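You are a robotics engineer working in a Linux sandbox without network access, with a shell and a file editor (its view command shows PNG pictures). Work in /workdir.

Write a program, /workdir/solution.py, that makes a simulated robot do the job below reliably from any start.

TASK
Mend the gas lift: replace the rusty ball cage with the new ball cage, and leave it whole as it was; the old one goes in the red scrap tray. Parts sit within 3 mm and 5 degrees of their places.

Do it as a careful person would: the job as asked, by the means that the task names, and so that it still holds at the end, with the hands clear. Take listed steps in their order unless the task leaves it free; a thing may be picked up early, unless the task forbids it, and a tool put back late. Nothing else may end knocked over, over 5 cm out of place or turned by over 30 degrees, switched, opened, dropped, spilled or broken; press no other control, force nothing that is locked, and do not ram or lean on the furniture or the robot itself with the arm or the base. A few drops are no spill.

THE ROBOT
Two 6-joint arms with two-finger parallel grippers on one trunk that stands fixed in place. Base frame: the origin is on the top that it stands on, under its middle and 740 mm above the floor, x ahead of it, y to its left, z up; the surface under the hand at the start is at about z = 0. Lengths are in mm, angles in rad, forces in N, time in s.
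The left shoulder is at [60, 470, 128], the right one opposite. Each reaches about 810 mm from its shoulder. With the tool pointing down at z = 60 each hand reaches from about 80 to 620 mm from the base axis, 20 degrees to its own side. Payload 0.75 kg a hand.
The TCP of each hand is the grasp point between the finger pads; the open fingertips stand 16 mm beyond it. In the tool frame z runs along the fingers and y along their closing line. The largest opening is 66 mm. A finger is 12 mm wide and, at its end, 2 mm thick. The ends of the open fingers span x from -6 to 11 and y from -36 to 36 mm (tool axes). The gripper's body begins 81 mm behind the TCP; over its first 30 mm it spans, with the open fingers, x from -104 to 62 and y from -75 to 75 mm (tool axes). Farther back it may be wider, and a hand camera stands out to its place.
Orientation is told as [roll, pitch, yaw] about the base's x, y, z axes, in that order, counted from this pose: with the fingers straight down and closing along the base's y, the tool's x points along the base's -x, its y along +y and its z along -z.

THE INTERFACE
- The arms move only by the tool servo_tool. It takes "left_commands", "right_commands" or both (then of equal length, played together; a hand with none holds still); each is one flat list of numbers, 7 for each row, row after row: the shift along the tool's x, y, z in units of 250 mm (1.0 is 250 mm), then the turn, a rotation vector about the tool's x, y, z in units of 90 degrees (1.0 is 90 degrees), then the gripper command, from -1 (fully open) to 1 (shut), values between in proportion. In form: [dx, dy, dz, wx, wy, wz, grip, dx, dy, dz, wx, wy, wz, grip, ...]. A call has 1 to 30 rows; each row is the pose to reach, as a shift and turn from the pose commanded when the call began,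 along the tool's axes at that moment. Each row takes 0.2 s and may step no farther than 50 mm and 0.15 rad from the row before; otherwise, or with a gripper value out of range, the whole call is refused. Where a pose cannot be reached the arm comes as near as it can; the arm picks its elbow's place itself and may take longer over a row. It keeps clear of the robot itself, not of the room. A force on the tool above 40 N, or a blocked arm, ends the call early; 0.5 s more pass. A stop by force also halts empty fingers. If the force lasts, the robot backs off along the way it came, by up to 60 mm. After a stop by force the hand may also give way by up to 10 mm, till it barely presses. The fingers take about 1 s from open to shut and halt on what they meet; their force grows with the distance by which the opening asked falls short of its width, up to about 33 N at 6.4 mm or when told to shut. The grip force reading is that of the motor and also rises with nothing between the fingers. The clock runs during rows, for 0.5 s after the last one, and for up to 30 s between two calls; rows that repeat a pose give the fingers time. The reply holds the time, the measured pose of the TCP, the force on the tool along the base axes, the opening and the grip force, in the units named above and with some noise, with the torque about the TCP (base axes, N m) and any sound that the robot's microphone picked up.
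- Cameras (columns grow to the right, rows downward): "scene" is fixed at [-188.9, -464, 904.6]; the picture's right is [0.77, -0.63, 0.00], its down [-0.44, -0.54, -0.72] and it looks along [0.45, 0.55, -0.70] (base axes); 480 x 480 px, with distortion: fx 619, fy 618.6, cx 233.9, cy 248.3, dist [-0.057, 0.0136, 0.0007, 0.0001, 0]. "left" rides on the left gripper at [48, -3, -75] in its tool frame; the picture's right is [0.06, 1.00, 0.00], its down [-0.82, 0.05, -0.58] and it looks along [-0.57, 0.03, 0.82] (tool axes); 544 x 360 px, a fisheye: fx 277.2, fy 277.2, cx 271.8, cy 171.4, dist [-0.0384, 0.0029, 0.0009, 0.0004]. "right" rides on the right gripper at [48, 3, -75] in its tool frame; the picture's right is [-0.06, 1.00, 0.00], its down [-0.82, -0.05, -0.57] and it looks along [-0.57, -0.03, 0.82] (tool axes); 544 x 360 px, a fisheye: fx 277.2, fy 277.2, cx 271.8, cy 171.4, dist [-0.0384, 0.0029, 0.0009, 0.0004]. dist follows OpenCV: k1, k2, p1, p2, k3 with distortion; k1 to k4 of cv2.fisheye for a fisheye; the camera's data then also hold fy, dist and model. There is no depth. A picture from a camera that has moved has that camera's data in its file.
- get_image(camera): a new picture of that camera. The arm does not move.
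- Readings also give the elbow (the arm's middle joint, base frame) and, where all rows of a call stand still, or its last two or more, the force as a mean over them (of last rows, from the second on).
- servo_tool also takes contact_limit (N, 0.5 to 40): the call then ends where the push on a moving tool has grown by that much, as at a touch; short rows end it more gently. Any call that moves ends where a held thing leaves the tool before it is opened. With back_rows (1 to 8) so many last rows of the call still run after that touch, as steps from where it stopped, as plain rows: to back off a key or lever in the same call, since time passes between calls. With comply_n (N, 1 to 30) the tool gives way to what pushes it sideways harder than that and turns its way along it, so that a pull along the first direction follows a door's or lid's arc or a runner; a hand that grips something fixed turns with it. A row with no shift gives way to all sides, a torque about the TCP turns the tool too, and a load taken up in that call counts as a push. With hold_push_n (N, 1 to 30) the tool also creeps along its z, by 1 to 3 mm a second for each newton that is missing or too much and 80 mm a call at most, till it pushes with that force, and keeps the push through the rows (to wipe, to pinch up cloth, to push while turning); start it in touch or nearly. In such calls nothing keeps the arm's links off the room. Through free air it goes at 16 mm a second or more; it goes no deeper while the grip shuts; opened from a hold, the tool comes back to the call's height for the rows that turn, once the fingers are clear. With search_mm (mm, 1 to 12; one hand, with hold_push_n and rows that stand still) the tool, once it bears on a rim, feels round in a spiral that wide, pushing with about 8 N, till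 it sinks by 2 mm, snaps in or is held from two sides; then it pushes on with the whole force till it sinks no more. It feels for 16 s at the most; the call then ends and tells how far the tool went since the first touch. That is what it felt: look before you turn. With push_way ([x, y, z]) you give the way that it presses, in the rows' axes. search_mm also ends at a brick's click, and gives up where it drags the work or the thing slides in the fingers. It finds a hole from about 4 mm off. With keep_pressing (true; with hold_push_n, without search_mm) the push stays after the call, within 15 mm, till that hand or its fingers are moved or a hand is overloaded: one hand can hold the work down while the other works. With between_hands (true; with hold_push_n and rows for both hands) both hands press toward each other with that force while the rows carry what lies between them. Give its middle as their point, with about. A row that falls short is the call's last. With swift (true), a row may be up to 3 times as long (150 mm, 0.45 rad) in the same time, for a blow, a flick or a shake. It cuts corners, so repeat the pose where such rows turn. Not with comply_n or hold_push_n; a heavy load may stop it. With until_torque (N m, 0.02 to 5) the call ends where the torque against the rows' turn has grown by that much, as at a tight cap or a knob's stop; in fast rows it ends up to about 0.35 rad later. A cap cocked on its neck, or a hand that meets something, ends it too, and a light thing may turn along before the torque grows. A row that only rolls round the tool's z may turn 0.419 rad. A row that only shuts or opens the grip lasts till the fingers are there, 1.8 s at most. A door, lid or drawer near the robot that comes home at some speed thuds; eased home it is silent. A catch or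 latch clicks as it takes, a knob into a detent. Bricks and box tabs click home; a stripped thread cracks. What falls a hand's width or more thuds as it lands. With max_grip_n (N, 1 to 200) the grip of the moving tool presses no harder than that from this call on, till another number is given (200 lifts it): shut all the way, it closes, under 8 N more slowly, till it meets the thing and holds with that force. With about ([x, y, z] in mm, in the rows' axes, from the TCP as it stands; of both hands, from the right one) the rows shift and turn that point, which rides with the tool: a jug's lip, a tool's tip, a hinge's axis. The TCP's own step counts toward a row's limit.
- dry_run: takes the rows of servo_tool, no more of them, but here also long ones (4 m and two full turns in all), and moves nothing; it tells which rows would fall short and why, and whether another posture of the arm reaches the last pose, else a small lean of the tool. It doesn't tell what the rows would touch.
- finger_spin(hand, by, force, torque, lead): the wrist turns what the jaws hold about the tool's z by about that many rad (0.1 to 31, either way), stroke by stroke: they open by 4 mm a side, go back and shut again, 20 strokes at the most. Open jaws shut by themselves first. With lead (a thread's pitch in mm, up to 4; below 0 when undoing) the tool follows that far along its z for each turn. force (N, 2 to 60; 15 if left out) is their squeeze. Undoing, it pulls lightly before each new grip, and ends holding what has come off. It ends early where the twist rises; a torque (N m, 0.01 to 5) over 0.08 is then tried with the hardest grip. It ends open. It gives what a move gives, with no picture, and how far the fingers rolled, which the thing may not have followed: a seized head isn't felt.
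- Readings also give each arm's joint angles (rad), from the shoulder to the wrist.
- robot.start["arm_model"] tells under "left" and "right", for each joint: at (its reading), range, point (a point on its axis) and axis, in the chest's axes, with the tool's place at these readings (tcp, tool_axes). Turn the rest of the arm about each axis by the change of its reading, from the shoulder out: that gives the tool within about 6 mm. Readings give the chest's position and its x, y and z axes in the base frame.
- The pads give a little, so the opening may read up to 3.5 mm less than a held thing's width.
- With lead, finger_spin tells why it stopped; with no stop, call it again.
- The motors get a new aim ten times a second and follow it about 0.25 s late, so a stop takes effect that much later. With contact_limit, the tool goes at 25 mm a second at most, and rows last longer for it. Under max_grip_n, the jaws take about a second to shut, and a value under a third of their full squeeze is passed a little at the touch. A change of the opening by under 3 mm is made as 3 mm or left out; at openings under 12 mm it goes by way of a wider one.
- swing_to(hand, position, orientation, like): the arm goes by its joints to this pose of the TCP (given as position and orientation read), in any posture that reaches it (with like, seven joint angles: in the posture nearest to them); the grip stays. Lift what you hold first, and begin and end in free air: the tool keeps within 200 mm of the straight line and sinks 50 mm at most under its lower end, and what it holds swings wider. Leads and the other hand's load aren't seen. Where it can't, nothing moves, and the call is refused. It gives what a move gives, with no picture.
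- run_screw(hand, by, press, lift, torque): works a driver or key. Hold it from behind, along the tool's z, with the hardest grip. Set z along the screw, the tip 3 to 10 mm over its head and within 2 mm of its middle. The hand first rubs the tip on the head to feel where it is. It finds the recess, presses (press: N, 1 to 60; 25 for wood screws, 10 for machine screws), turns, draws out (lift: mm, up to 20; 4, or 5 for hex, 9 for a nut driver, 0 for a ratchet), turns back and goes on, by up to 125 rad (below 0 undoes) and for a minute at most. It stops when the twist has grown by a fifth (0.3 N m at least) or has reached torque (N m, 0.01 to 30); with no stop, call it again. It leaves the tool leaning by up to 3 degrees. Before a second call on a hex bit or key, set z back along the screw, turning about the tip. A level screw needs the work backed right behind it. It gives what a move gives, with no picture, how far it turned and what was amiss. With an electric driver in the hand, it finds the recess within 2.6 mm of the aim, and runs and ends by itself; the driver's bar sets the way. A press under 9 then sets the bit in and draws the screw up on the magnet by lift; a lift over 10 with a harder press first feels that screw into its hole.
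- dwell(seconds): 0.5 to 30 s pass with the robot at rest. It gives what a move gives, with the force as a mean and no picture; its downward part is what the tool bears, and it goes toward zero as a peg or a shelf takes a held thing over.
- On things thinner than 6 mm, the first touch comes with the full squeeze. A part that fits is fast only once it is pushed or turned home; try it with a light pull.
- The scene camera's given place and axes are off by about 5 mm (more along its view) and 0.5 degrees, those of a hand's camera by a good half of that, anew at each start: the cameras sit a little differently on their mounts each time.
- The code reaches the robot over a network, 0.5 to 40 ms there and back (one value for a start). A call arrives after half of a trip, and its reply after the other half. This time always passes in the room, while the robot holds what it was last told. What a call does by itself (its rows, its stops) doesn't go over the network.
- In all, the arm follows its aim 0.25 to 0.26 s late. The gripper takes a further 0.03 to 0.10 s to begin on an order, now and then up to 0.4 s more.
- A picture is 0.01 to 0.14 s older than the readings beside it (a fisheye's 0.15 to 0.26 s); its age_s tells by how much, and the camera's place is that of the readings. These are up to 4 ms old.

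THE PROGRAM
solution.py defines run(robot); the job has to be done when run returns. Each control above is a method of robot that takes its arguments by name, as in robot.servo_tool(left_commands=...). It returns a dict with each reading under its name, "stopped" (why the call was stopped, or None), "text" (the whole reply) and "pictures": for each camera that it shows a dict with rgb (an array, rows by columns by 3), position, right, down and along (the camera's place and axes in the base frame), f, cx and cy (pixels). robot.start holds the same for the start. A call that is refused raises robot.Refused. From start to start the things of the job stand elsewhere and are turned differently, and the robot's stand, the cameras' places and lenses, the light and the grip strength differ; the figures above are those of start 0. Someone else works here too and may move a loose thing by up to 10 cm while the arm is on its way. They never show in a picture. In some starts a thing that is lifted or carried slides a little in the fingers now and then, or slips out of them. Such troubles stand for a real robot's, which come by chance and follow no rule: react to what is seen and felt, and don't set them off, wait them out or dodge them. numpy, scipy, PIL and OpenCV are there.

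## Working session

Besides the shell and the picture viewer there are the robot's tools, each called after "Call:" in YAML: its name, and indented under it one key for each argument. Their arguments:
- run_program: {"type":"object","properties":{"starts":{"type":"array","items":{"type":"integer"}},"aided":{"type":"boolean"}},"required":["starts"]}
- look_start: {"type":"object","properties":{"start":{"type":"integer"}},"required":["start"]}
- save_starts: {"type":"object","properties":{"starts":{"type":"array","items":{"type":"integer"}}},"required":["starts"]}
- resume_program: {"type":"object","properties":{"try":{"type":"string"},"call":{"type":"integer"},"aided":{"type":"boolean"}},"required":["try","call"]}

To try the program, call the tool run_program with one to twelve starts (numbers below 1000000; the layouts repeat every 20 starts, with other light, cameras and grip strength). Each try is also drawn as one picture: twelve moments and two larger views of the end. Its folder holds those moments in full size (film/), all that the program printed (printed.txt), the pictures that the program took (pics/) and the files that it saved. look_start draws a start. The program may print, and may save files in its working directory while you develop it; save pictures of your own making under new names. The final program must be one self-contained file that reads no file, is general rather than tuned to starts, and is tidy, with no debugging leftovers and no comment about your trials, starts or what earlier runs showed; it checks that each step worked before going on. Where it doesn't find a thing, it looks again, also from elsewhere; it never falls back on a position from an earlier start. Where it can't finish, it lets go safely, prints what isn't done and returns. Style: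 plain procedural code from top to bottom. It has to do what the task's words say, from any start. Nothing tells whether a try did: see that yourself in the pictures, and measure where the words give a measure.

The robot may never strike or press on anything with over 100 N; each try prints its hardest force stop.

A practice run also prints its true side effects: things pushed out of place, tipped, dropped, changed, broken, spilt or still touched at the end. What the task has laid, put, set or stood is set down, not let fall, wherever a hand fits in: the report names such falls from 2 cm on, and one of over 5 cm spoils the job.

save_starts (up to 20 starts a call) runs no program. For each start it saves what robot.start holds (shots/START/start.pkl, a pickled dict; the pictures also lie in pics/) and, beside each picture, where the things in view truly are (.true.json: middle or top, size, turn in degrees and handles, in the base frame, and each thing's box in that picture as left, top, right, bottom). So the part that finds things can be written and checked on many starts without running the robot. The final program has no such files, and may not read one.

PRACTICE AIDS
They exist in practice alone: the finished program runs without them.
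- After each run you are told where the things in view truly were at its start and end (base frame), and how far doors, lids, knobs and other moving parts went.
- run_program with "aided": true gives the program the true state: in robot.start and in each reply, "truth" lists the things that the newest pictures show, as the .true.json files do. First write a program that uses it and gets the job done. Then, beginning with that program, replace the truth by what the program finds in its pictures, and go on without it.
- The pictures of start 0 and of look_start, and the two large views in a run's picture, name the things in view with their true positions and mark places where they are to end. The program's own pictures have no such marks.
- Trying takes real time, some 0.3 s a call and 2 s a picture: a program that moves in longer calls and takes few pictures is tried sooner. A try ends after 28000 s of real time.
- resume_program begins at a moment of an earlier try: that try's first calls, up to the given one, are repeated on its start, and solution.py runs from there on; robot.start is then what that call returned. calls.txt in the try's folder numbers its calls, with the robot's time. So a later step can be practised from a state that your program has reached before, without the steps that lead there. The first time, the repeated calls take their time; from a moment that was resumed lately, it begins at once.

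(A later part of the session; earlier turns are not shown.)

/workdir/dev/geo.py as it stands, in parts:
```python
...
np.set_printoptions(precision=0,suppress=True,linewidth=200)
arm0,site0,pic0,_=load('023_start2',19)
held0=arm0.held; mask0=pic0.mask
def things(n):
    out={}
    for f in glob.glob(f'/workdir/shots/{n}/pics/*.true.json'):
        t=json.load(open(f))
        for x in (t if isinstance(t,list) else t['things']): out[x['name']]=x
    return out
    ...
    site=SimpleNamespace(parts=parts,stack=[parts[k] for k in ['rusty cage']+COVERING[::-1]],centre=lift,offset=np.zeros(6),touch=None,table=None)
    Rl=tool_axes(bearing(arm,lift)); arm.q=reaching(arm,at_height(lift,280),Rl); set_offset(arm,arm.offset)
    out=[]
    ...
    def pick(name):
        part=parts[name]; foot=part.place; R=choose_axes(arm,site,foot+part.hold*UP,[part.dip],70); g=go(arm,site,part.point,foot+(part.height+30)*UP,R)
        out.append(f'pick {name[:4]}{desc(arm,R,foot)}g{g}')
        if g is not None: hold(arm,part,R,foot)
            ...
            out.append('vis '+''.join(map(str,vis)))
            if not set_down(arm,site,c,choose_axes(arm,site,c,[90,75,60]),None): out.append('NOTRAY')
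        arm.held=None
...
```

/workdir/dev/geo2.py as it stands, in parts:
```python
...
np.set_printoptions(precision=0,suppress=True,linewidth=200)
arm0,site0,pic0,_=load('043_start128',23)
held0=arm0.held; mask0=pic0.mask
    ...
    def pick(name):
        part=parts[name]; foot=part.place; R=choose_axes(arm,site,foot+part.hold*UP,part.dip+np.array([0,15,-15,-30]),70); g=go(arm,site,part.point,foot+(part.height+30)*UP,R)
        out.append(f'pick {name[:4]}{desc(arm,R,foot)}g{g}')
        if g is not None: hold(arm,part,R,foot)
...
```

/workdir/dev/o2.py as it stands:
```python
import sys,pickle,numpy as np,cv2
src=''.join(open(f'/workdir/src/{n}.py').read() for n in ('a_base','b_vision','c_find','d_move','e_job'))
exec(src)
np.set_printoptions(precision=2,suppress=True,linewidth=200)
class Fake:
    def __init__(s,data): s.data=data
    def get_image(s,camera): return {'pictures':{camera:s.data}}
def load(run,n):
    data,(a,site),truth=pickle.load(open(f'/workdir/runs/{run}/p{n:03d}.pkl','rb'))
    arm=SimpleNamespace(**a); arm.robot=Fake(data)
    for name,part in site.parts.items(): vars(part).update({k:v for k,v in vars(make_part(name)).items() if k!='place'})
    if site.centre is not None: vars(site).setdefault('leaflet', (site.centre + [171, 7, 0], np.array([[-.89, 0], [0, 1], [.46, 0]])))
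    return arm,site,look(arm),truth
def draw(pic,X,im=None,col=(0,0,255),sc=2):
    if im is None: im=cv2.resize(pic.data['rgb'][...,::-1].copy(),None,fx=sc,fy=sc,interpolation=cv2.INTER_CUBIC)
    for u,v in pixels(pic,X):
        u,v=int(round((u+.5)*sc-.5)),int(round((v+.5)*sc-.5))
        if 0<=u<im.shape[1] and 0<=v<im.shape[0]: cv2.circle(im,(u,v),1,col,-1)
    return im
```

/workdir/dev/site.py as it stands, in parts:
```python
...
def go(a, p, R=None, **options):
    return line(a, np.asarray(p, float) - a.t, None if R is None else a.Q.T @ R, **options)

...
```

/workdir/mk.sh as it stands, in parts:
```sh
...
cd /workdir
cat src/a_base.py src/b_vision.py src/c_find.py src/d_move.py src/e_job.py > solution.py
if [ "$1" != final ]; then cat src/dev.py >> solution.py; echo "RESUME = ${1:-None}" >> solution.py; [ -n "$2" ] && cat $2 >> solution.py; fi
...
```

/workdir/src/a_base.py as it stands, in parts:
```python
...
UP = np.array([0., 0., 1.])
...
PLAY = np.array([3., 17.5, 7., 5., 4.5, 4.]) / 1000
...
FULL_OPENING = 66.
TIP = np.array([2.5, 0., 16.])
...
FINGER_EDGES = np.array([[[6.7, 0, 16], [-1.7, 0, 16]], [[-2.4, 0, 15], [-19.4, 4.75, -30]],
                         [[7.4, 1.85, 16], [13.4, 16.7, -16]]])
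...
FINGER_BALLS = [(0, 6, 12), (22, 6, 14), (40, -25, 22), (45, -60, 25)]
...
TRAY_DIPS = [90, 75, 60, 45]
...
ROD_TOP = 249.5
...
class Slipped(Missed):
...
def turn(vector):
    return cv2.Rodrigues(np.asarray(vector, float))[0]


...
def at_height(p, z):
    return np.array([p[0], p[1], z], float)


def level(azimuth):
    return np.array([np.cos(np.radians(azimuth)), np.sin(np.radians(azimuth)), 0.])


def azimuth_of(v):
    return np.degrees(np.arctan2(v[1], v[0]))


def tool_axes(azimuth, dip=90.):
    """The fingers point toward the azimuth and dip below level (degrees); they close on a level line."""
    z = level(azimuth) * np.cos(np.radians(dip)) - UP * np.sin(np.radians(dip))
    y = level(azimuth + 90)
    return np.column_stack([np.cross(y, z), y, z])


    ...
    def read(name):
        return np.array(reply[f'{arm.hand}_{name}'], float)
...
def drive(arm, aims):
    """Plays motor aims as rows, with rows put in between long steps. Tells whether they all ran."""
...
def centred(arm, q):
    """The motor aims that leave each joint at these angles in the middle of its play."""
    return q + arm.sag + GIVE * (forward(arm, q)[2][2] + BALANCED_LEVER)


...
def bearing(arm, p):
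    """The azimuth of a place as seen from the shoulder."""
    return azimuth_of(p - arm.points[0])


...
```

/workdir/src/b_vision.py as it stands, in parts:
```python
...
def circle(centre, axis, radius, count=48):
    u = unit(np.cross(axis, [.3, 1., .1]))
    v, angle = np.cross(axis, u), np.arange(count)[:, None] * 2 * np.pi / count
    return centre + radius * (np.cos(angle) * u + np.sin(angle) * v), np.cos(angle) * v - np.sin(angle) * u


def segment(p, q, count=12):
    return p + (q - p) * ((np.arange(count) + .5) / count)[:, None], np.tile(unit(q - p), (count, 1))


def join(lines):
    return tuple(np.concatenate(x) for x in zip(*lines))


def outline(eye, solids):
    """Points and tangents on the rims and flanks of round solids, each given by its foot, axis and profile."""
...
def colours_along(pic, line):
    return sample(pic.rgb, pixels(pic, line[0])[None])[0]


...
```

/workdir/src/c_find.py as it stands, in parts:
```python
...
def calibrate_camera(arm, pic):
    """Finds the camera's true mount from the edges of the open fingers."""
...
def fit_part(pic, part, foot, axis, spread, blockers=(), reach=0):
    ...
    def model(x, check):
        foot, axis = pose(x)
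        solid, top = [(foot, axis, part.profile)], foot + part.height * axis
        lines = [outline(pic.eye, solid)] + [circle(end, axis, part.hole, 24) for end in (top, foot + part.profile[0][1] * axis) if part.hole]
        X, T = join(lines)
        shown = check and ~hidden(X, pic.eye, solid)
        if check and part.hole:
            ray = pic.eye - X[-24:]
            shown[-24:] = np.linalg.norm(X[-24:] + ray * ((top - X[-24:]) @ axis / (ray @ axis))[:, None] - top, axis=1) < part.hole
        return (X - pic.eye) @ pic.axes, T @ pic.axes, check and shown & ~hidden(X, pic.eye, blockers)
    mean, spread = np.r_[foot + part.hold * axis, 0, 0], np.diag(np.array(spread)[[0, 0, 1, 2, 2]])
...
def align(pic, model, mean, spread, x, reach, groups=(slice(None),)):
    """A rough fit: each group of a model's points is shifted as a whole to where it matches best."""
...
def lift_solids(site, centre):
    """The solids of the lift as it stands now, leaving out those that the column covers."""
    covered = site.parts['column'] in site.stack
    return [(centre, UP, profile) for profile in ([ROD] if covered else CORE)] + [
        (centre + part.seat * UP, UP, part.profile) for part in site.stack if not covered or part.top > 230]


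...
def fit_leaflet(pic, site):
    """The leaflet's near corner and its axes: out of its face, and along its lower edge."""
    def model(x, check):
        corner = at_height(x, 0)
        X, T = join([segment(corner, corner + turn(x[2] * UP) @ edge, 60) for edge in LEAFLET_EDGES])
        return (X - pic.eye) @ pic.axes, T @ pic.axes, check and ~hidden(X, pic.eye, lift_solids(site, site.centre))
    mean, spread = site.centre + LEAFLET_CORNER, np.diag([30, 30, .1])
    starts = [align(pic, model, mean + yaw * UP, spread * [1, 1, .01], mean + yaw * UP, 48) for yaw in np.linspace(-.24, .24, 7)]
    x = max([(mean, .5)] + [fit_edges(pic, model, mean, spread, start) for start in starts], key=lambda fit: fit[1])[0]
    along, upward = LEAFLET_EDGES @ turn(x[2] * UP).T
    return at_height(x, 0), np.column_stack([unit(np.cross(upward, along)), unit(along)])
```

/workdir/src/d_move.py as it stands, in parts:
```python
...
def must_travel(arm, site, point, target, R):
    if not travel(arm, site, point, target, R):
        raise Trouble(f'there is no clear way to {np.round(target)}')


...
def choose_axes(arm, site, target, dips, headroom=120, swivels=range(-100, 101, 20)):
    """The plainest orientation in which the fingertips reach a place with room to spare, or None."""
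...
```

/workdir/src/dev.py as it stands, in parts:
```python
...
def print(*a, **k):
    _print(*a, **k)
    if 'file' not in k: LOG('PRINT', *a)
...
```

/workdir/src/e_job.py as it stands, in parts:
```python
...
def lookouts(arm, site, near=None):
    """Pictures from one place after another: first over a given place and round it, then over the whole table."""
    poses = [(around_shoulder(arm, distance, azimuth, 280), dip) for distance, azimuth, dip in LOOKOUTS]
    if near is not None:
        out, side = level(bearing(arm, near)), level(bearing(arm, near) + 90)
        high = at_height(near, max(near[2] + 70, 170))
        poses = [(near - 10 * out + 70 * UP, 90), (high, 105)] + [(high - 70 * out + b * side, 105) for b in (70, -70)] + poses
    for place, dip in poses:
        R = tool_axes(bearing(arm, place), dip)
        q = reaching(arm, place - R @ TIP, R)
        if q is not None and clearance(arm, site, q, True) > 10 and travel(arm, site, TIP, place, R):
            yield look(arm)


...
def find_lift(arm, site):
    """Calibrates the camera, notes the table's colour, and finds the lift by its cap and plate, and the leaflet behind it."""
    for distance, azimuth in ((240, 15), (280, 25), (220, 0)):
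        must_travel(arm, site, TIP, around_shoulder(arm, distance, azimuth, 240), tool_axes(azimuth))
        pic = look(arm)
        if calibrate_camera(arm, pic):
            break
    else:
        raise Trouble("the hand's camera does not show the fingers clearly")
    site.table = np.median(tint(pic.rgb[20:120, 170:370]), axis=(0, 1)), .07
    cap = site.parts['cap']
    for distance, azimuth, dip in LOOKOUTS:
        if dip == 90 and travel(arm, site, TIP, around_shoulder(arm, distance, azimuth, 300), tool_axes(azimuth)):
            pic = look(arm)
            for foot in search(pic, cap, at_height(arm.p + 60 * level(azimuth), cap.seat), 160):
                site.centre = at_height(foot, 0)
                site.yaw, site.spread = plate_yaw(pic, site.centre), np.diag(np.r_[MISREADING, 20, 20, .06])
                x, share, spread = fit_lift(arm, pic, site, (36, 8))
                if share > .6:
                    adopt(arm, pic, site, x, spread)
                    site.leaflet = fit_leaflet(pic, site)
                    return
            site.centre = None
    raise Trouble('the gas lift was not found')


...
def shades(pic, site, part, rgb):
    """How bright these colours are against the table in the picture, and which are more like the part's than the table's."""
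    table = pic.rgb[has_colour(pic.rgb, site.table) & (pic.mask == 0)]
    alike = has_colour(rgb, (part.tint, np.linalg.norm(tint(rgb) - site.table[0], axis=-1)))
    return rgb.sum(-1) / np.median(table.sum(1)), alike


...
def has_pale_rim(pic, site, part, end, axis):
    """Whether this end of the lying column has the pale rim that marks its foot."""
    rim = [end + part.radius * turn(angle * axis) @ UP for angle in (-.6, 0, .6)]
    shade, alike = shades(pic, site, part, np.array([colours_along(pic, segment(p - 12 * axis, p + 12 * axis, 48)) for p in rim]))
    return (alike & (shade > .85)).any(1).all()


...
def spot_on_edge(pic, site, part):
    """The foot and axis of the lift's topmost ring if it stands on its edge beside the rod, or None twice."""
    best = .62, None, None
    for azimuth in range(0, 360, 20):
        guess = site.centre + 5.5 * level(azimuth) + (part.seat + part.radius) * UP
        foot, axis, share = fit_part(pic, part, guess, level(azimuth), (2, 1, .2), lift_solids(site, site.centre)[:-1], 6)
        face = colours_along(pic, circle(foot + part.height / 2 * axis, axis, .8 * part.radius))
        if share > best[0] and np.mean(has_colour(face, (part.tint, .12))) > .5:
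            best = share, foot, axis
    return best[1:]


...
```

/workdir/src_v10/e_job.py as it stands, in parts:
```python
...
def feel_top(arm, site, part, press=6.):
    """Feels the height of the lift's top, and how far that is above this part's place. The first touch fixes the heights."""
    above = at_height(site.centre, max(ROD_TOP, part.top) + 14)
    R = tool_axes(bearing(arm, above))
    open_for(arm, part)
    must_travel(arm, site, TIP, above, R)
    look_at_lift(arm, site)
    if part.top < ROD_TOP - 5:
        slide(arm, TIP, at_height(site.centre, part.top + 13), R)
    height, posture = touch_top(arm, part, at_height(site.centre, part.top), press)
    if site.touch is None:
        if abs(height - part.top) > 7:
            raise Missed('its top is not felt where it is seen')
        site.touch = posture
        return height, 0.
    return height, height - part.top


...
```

```bash
cd /workdir && python3 - <<'E'
s=open('dev/geo.py').read()
s=s.replace("load('023_start2',19)","load('043_start128',23)")
s=s.replace("choose_axes(arm,site,foot+part.hold*UP,[part.dip],70)","choose_axes(arm,site,foot+part.hold*UP,part.dip+np.array([0,15,-15,-30]),70)")
s=s.replace("choose_axes(arm,site,c,[90,75,60])","choose_axes(arm,site,c,TRAY_DIPS)")
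s=s.replace("    Rl=tool_axes(bearing(arm,lift));","    lc,ly=LEAF[n%20]; site.leaflet=(lift+np.r_[lc[:2],0],np.column_stack([turn(ly*UP)@[-.89,0,.46],turn(ly*UP)@[0,1,0]]))\n    Rl=tool_axes(bearing(arm,lift));")
s=s.replace("def things(n):","LEAF=pickle.load(open('/workdir/dev/leaf.pkl','rb'))\ndef things(n):")
open('dev/geo3.py','w').write(s)
import pickle
L=pickle.load(open('dev/leaf.pkl','rb'))
for k in sorted(L): print(k,L[k])
E
ls shots; (timeout 550 python3 dev/geo3.py 17 2 6 18 0 1 3 4 5 7 > /tmp/g1.txt 2>&1 &  timeout 550 python3 dev/geo3.py 8 9 10 11 12 13 14 15 16 19 > /tmp/g2.txt 2>&1; wait); cat /tmp/g1.txt /tmp/g2.txt
```

```text
0 (array([172.5,  10. ,   0. ]), np.float64(0.0))
1 (array([149.22989089, -46.50427224,   0.        ]), np.float64(-0.03490658503988659))
2 (array([125.64169909, -44.66178252,   0.        ]), np.float64(-0.05235987755982989))
3 (array([176.66548257, -41.38649868,   0.        ]), np.float64(0.13962634015954636))
4 (array([136.56450566,  -8.79035742,   0.        ]), np.float64(-0.08726646259971647))
5 (array([167.5,   6. ,   0. ]), np.float64(0.0))
6 (array([131.84969207, -49.28385876,   0.        ]), np.float64(-0.017453292519943295))
7 (array([137.64169909, -32.66178252,   0.        ]), np.float64(-0.05235987755982989))
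8 (array([172.5,  10. ,   0. ]), np.float64(0.0))
9 (array([164.81185848, -51.19508348,   0.        ]), np.float64(0.12217304763960307))
10 (array([160.8876795 , -48.23987511,   0.        ]), np.float64(0.03490658503988659))
11 (array([151.5, -48. ,   0. ]), np.float64(0.0))
12 (array([154.84969207,  -9.28385876,   0.        ]), np.float64(-0.017453292519943295))
13 (array([154.8876795 , -38.23987511,   0.        ]), np.float64(0.03490658503988659))
14 (array([175.38392864, -56.21995027,   0.        ]), np.float64(0.06981317007977318))
15 (array([133.64169909,  -8.66178252,   0.        ]), np.float64(-0.05235987755982989))
16 (array([174.17970277,  -9.6521732 ,   0.        ]), np.float64(0.017453292519943295))
17 (array([80.73356734,  7.09006314,  0.        ]), np.float64(-0.22689280275926285))
18 (array([126.56450566, -34.79035742,   0.        ]), np.float64(-0.08726646259971647))
19 (array([161.84969207, -13.28385876,   0.        ]), np.float64(-0.017453292519943295))
0
1
10
11
12
13
14
15
16
17
18
19
2
3
4
5
6
7
8
9
17 [287. -86.] tray [  1. 203.] cap@250/0g27 clip@250/18g33 bras@250/32g23 colu@420/10g51 pick colug51 colu@420/28g52 pick fibrg27 fibr@250/48g27 race@250/62g23 vis 07x001000106 rust@630/69(-40,60)g78 pick new g63 on g39 pick raceg38 on g38 pick fibrg36 on g36 pick colug56 on g37 pick brasg23 on g23 pick clipg33 on g33 pick capg27 on g27
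2 [287. -86.] tray [  0. 188.] cap@250/0g27 clip@250/18g33 bras@250/32g23 colu@420/10g51 pick colug51 colu@420/28g52 pick fibrg27 fibr@250/48g27 race@250/62g23 vis 08x011000015 rust@616/68(-20,75)g40 pick new g45 on g39 pick raceg38 on g38 pick fibrg36 on g36 pick colug56 on g37 pick brasg23 on g23 pick clipg33 on g33 pick capg27 on g27
6 [ 358. -157.] tray [ -6. 221.] cap@250/0g98 clip@250/18g104 bras@250/32g47 colu@420/10g122 pick colug105 colu@420/-8g37 pick fibrg27 fibr@250/48g30 race@250/62g61 vis 359180020049 rust@609/61(0,75)g76 pick new g76 on g100 pick raceg61 on g61 pick fibrg58 on g58 pick colug37 on g37 pick brasg47 on g47 pick clipg102 on g104 pick capg98 on g98
18 [287. -86.] tray [ 16. 143.] cap@250/0g27 clip@250/18g33 bras@250/32g23 colu@420/10g51 pick colug51 colu@420/28g52 pick fibrg27 fibr@250/48g27 race@250/62g23 vis 19x221000155 rust@581/65(-60,75)g40 pick new g39 on g39 pick raceg38 on g38 pick fibrg36 on g36 pick colug56 on g37 pick brasg23 on g23 pick clipg33 on g33 pick capg27 on g27
0 [ 287. -157.] tray [ 26. 141.] cap@250/0g98 clip@250/18g104 bras@250/32g43 colu@420/10g119 pick colug105 colu@420/28g87 pick fibrg27 fibr@250/48(-60,90)g30 race@250/62(40,90)g34 vis 599745000175 rust@520/61(-60,75)g49 pick new g46 on g51 pick race(40,90)g34 on g34 pick fibr(-60,90)g45 on g45 pick colug80 on g93 pick brasg43 on g43 pick clipg102 on g104 pick capg98 on g98
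1 [ 358. -157.] tray [  8. 138.] cap@250/0g98 clip@250/18g104 bras@250/32g47 colu@420/10g122 pick colug105 colu@420/-8g37 pick fibrg27 fibr@250/48g30 race@250/62g61 vis 369762070078 rust@545/56g42 pick new g43 on g100 pick raceg61 on g61 pick fibrg58 on g58 pick colug37 on g37 pick brasg47 on g47 pick clipg102 on g104 pick capg98 on g98
3 [ 287. -157.] tray [-23. 230.] cap@250/0g98 clip@250/18g104 bras@250/32g43 colu@420/10g119 pick colug105 colu@420/28g87 pick fibrg27 fibr@250/48(-60,90)g30 race@250/62(40,90)g34 vis 398103000517 rust@580/69(0,75)g85 pick new g52 on g51 pick race(40,90)g34 on g34 pick fibr(-60,90)g45 on g45 pick colug80 on g93 pick brasg43 on g43 pick clipg102 on g104 pick capg98 on g98
4 [287. -86.] tray [  9. 185.] cap@250/0g27 clip@250/18g33 bras@250/32g23 colu@420/10g51 pick colug51 colu@420/28g52 pick fibrg27 fibr@250/48g27 race@250/62g23 vis 07x011000115 rust@616/67(-20,75)g33 pick new g39 on g39 pick raceg38 on g38 pick fibrg36 on g36 pick colug56 on g37 pick brasg23 on g23 pick clipg33 on g33 pick capg27 on g27
5 [ 252. -122.] tray [-14. 221.] cap@250/0g63 clip@250/18g69 bras@250/32g59 colu@420/10g82 pick colug87 colu@420/28g88 pick fibrg22 fibr@250/48(-20,90)g22 race@250/62g23 vis 398306400207 rust@596/73(0,75)g61 pick new (20,90)g30 on g30 pick raceg23 on g23 pick fibr(-20,90)g39 on g39 pick colug92 on g56 pick brasg56 on g59 pick clipg69 on g69 pick capg63 on g63
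7 [ 358. -157.] tray [-13. 224.] cap@250/0g98 clip@250/18g104 bras@250/32g47 colu@420/10g122 pick colug105 colu@420/-8g37 pick fibrg27 fibr@250/48g30 race@250/62g61 vis 259170000149 rust@608/62(0,75)g79 pick new g83 on g100 pick raceg61 on g61 pick fibrg58 on g58 pick colug37 on g37 pick brasg47 on g47 pick clipg102 on g104 pick capg98 on g98
8 [ 252. -122.] tray [ -9. 211.] cap@250/0g63 clip@250/18g69 bras@250/32g59 colu@420/10g82 pick colug87 colu@420/28g88 pick fibrg22 fibr@250/48(-20,90)g22 race@250/62g23 vis 398207300207 rust@588/72(-20,75)g69 pick new (20,90)g30 on g30 pick raceg23 on g23 pick fibr(-20,90)g39 on g39 pick colug92 on g56 pick brasg56 on g59 pick clipg69 on g69 pick capg63 on g63
9 [216. -86.] tray [ -8. 199.] cap@250/0g27 clip@250/18g32 bras@250/32g23 colu@420/10g45 pick colug50 colu@420/28g52 pick fibr(-100,90)g19 fibr@250/48g26 race@250/62g23 vis 39x509700107 rust@602/76(-40,75)g51 pick new (-40,90)g27 on g24 pick raceg15 on g15 pick fibrg46 on g45 pick colug56 on g22 pick brasg19 on g23 pick clipg31 on g32 pick capg27 on g27
10 [ 287. -157.] tray [ 17. 166.] cap@250/0g98 clip@250/18g104 bras@250/32g43 colu@420/10g119 pick colug105 colu@420/28g87 pick fibrg27 fibr@250/48(-60,90)g30 race@250/62(40,90)g34 vis 499543000266 rust@538/63g52 pick new g40 on g51 pick race(40,90)g34 on g34 pick fibr(-60,90)g45 on g45 pick colug80 on g93 pick brasg43 on g43 pick clipg102 on g104 pick capg98 on g98
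11 [216. -86.] tray [  5. 155.] cap@250/0g27 clip@250/18g32 bras@250/32g23 colu@420/10g45 pick colug50 colu@420/28g52 pick fibr(-100,90)g19 fibr@250/48g26 race@250/62g23 vis 69x208500306 rust@563/73(-80,75)g53 pick new (-40,90)g27 on g24 pick raceg15 on g15 pick fibrg46 on g45 pick colug56 on g22 pick brasg19 on g23 pick clipg31 on g32 pick capg27 on g27
12 [ 287. -157.] tray [ 16. 191.] cap@250/0g98 clip@250/18g104 bras@250/32g43 colu@420/10g119 pick colug105 colu@420/28g87 pick fibrg27 fibr@250/48(-60,90)g30 race@250/62(40,90)g34 vis 299442000356 rust@560/64g36 pick new g42 on g51 pick race(40,90)g34 on g34 pick fibr(-60,90)g45 on g45 pick colug80 on g93 pick brasg43 on g43 pick clipg102 on g104 pick capg98 on g98
13 [ 287. -157.] tray [ 15. 232.] cap@250/0g98 clip@250/18g104 bras@250/32g43 colu@420/10g119 pick colug105 colu@420/28g87 pick fibrg27 fibr@250/48(-60,90)g30 race@250/62(40,90)g34 vis 188021000236 rust@597/66(0,75)g61 pick new g52 on g51 pick race(40,90)g34 on g34 pick fibr(-60,90)g45 on g45 pick colug80 on g93 pick brasg43 on g43 pick clipg102 on g104 pick capg98 on g98
14 [ 287. -157.] tray [ 29. 221.] cap@250/0g98 clip@250/18g104 bras@250/32g43 colu@420/10g119 pick colug105 colu@420/28g87 pick fibrg27 fibr@250/48(-60,90)g30 race@250/62(40,90)g34 vis 189151000156 rust@592/64(-20,75)g63 pick new g48 on g51 pick race(40,90)g34 on g34 pick fibr(-60,90)g45 on g45 pick colug80 on g93 pick brasg43 on g43 pick clipg102 on g104 pick capg98 on g98
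15 [287. -86.] tray [ 23. 205.] cap@250/0g27 clip@250/18g33 bras@250/32g23 colu@420/10g51 pick colug51 colu@420/28g52 pick fibrg27 fibr@250/48g27 race@250/62g23 vis 05x010000016 rust@640/67(-40,60)g62 pick new g63 on g39 pick raceg38 on g38 pick fibrg36 on g36 pick colug56 on g37 pick brasg23 on g23 pick clipg33 on g33 pick capg27 on g27
16 [ 358. -157.] tray [ 36. 154.] cap@250/0g98 clip@250/18g104 bras@250/32g47 colu@420/10g122 pick colug105 colu@420/-8g37 pick fibrg27 fibr@250/48g30 race@250/62g61 vis 359570080096 rust@574/54(-60,75)g65 pick new g55 on g100 pick raceg61 on g61 pick fibrg58 on g58 pick colug37 on g37 pick brasg47 on g47 pick clipg102 on g104 pick capg98 on g98
19 [287. -86.] tray [  8. 143.] cap@250/0g27 clip@250/18g33 bras@250/32g23 colu@420/10g51 pick colug51 colu@420/28g52 pick fibrg27 fibr@250/48g27 race@250/62g23 vis 19x121000145 rust@577/66(-60,75)g50 pick new g45 on g39 pick raceg38 on g38 pick fibrg36 on g36 pick colug56 on g37 pick brasg23 on g23 pick clipg33 on g33 pick capg27 on g27
```

```bash
cd /workdir && awk 'length>124{print FILENAME":"FNR": "length}' src/[a-e]_*.py && python3 - <<'E'
import re
def sub(f,a,b):
    s=open(f).read(); assert s.count(a)==1,(f,a); open(f,'w').write(s.replace(a,b))
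sub('src/c_find.py','''        lines = [outline(pic.eye, solid)] + [circle(end, axis, part.hole, 24) for end in (top, foot + part.profile[0][1] * axis) if part.hole]
        X, T = join(lines)
''','''        holes = [circle(end, axis, part.hole, 24) for end in (top, foot + part.profile[0][1] * axis) if part.hole]
        X, T = join([outline(pic.eye, solid)] + holes)
''')
sub('src/c_find.py','''            shown[-24:] = np.linalg.norm(X[-24:] + ray * ((top - X[-24:]) @ axis / (ray @ axis))[:, None] - top, axis=1) < part.hole
''','''            crossing = X[-24:] + ray * ((top - X[-24:]) @ axis / (ray @ axis))[:, None]
            shown[-24:] = np.linalg.norm(crossing - top, axis=1) < part.hole
''')
sub('src/c_find.py','''    starts = [align(pic, model, mean + yaw * UP, spread * [1, 1, .01], mean + yaw * UP, 48) for yaw in np.linspace(-.24, .24, 7)]
''','''    guesses = [mean + yaw * UP for yaw in np.linspace(-.24, .24, 7)]
    starts = [align(pic, model, guess, spread * [1, 1, .01], guess, 48) for guess in guesses]
''')
sub('src/e_job.py','''        poses = [(near - 10 * out + 70 * UP, 90), (high, 105)] + [(high - 70 * out + b * side, 105) for b in (70, -70)] + poses
''','''        beside = [(high - 70 * out + shift * side, 105) for shift in (70, -70)]
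        poses = [(near - 10 * out + 70 * UP, 90), (high, 105)] + beside + poses
''')
sub('src/e_job.py','''    shade, alike = shades(pic, site, part, np.array([colours_along(pic, segment(p - 12 * axis, p + 12 * axis, 48)) for p in rim]))
''','''    colours = np.array([colours_along(pic, segment(p - 12 * axis, p + 12 * axis, 48)) for p in rim])
    shade, alike = shades(pic, site, part, colours)
''')
sub('src/e_job.py','''    """Calibrates the camera, notes the table's colour, and finds the lift by its cap and plate, and the leaflet behind it."""''','''    """Calibrates the camera, notes the table's colour, and finds the lift (by its cap and plate) and the leaflet."""''')
E
awk 'length>120{print FILENAME":"FNR": "length": "$0}' src/[a-e]_*.py
```

```text
src/c_find.py:50: 142
src/c_find.py:55: 132
src/c_find.py:145: 129
src/d_move.py:37: 125
src/e_job.py:19: 127
src/e_job.py:35: 126
src/e_job.py:84: 125
src/e_job.py:113: 130
src/e_job.py:246: 125
src/a_base.py:217: 122:     if not drive(arm, [centred(arm, start) + .8 * PLAY * ways[0], *aims, aims[-1], centred(arm, path[-1]) + PLAY * taut]):
src/b_vision.py:32: 122:                 lines.append(segment(foot + (lower + 2) * axis + lower_radius * way, foot + (z - 2) * axis + radius * way,
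src/c_find.py:8: 123:     X, T = join([segment(*(edge + [0, arm.width / 2, 0]) * [1, side, 1], 20) for edge in FINGER_EDGES for side in (-1, 1)])
src/d_move.py:33: 124:     fingers = [[0, side * max(y - (FULL_OPENING - arm.width) / 2, 0), z, r] for side in (-1, 1) for y, z, r in FINGER_BALLS]
src/d_move.py:37: 125:         hand.append([[*(part.foot + part.axis * z), part.radius] for z in np.arange(.8 * part.radius, part.height + 15, 20)])
src/d_move.py:52: 121:     """Motor angles along the straight line from q to a pose, or None. Poses with the wrist stretched out are skipped."""
src/e_job.py:85: 125:     """How bright these colours are against the table in the picture, and which are more like the part's than the table's."""
src/e_job.py:146: 122:             best = merit, at_height(foot, guess[2]) if part.ring else foot, axis if axis[2] else level(azimuth_of(tilted))
src/e_job.py:155: 122:         foot, axis, share = fit_part(pic, part, guess, level(azimuth), (2, 1, .2), lift_solids(site, site.centre)[:-1], 6)
src/e_job.py:231: 123:     """Lowers the nearly shut fingertips onto a part's top, either side of its hole. Gives their height and the posture."""
src/e_job.py:243: 122:     must_travel(arm, site, TIP, at_height(site.centre, max(ROD_TOP, part.top) + 14), tool_axes(bearing(arm, site.centre)))
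src/e_job.py:248: 125:     """Feels the height of the lift's top, and how far that is above this part's place. The first touch fixes the heights."""
src/e_job.py:461: 124:     """Lowers the held part to its seat, presses it home if it is a push fit, and lets go. One that jams is lifted again."""
```

```bash
cd /workdir && python3 - <<'E'
def sub(f,a,b):
    s=open(f).read(); assert s.count(a)==1,(f,a); open(f,'w').write(s.replace(a,b))
sub('src/a_base.py','''    if not drive(arm, [centred(arm, start) + .8 * PLAY * ways[0], *aims, aims[-1], centred(arm, path[-1]) + PLAY * taut]):
''','''    first, last = centred(arm, start) + .8 * PLAY * ways[0], centred(arm, path[-1]) + PLAY * taut
    if not drive(arm, [first, *aims, aims[-1], last]):
''')
sub('src/b_vision.py','''                lines.append(segment(foot + (lower + 2) * axis + lower_radius * way, foot + (z - 2) * axis + radius * way,
                                     int(8 + (z - lower) / 6)))
''','''                ends = foot + (lower + 2) * axis + lower_radius * way, foot + (z - 2) * axis + radius * way
                lines.append(segment(*ends, int(8 + (z - lower) / 6)))
''')
sub('src/c_find.py','''    X, T = join([segment(*(edge + [0, arm.width / 2, 0]) * [1, side, 1], 20) for edge in FINGER_EDGES for side in (-1, 1)])
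''','''    edges = FINGER_EDGES + [0, arm.width / 2, 0]
    X, T = join([segment(*edge * [1, side, 1], 20) for edge in edges for side in (-1, 1)])
''')
sub('src/d_move.py','''    fingers = [[0, side * max(y - (FULL_OPENING - arm.width) / 2, 0), z, r] for side in (-1, 1) for y, z, r in FINGER_BALLS]
''','''    closed = (FULL_OPENING - arm.width) / 2
    fingers = [[0, side * max(y - closed, 0), z, r] for side in (-1, 1) for y, z, r in FINGER_BALLS]
''')
sub('src/d_move.py','''        hand.append([[*(part.foot + part.axis * z), part.radius] for z in np.arange(.8 * part.radius, part.height + 15, 20)])
''','''        heights = np.arange(.8 * part.radius, part.height + 15, 20)
        hand.append([[*(part.foot + part.axis * z), part.radius] for z in heights])
''')
sub('src/d_move.py','''from q to a pose, or None. Poses with the wrist stretched out are skipped."""''','''from q to a pose, or None. Poses with a straight wrist are skipped."""''')
sub('src/e_job.py','''"""How bright these colours are against the table in the picture, and which are more like the part's than the table's."""''','''"""How bright these colours are against the table, and which are more like the part's than the table's."""''')
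sub('src/e_job.py','''            best = merit, at_height(foot, guess[2]) if part.ring else foot, axis if axis[2] else level(azimuth_of(tilted))
''','''            foot = at_height(foot, guess[2]) if part.ring else foot
            best = merit, foot, axis if axis[2] else level(azimuth_of(tilted))
''')
sub('src/e_job.py','''    best = .62, None, None
    for azimuth''','''    best, others = (.62, None, None), lift_solids(site, site.centre)[:-1]
    for azimuth''')
sub('src/e_job.py','''(2, 1, .2), lift_solids(site, site.centre)[:-1], 6)''','''(2, 1, .2), others, 6)''')
sub('src/e_job.py','''"""Lowers the nearly shut fingertips onto a part's top, either side of its hole. Gives their height and the posture."""''','''"""Lowers the nearly shut fingertips onto a part's top, astride its hole. Gives their height and the posture."""''')
sub('src/e_job.py','''    must_travel(arm, site, TIP, at_height(site.centre, max(ROD_TOP, part.top) + 14), tool_axes(bearing(arm, site.centre)))
''','''    above = at_height(site.centre, max(ROD_TOP, part.top) + 14)
    must_travel(arm, site, TIP, above, tool_axes(bearing(arm, above)))
''')
sub('src/e_job.py','''"""Feels the height of the lift's top, and how far that is above this part's place. The first touch fixes the heights."""''','''"""Feels the height of the lift's top, and how far that is above this part's. The first touch is the reference."""''')
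sub('src/e_job.py','''"""Lowers the held part to its seat, presses it home if it is a push fit, and lets go. One that jams is lifted again."""''','''"""Lowers the held part to its seat, presses a push fit home, and lets go. A part that jams is lifted again."""''')
E
awk 'length>120{print FILENAME":"FNR": "length": "$0}' src/[a-e]_*.py; ./mk.sh; python3 -m pyflakes solution.py 2>&1 | head; 
python3 - <<'E'
exec(open('/workdir/dev/o2.py').read())
arm,site,pic,truth=load('043_start128',1)
print(calibrate_camera(arm,pic),arm.eye)
E
cat dev/sm.sh
```

```text
1397 solution.py
python3.13: No module named pyflakes
True [ 44.3   -0.69 -72.99]
#!/bin/bash
# sm.sh run : one-line-per-step summary of each start's log
for d in /workdir/runs/$1_start*; do echo "## $(basename $d)"; grep -E "=====|FELT|GRASPED|PRINT|STOPPED|TEXT|TOPPLE" $d/log.txt | sed -E 's/^\[ *([0-9]+) +[0-9.]+\] /\1 /; s/ real [0-9]+//; s/ at [0-9.]+ tip.*//; s/GRASPED [a-z ]+ w ([0-9.]+) tip-foot \[ *([-0-9.]+) +([-0-9.]+) +([-0-9.]+)\]/G \1@\4/; s/FELT [a-z ]+ /F /; s/TEXT //; s/PRINT //; s/heard: //; s/; trying again//' | awk '/=====/{printf "\n%s", $0; next} {$1=""; printf " |%s", $0} END{print ""}' | sed 's/===== //' | cut -c1-${2:-260}; done
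```

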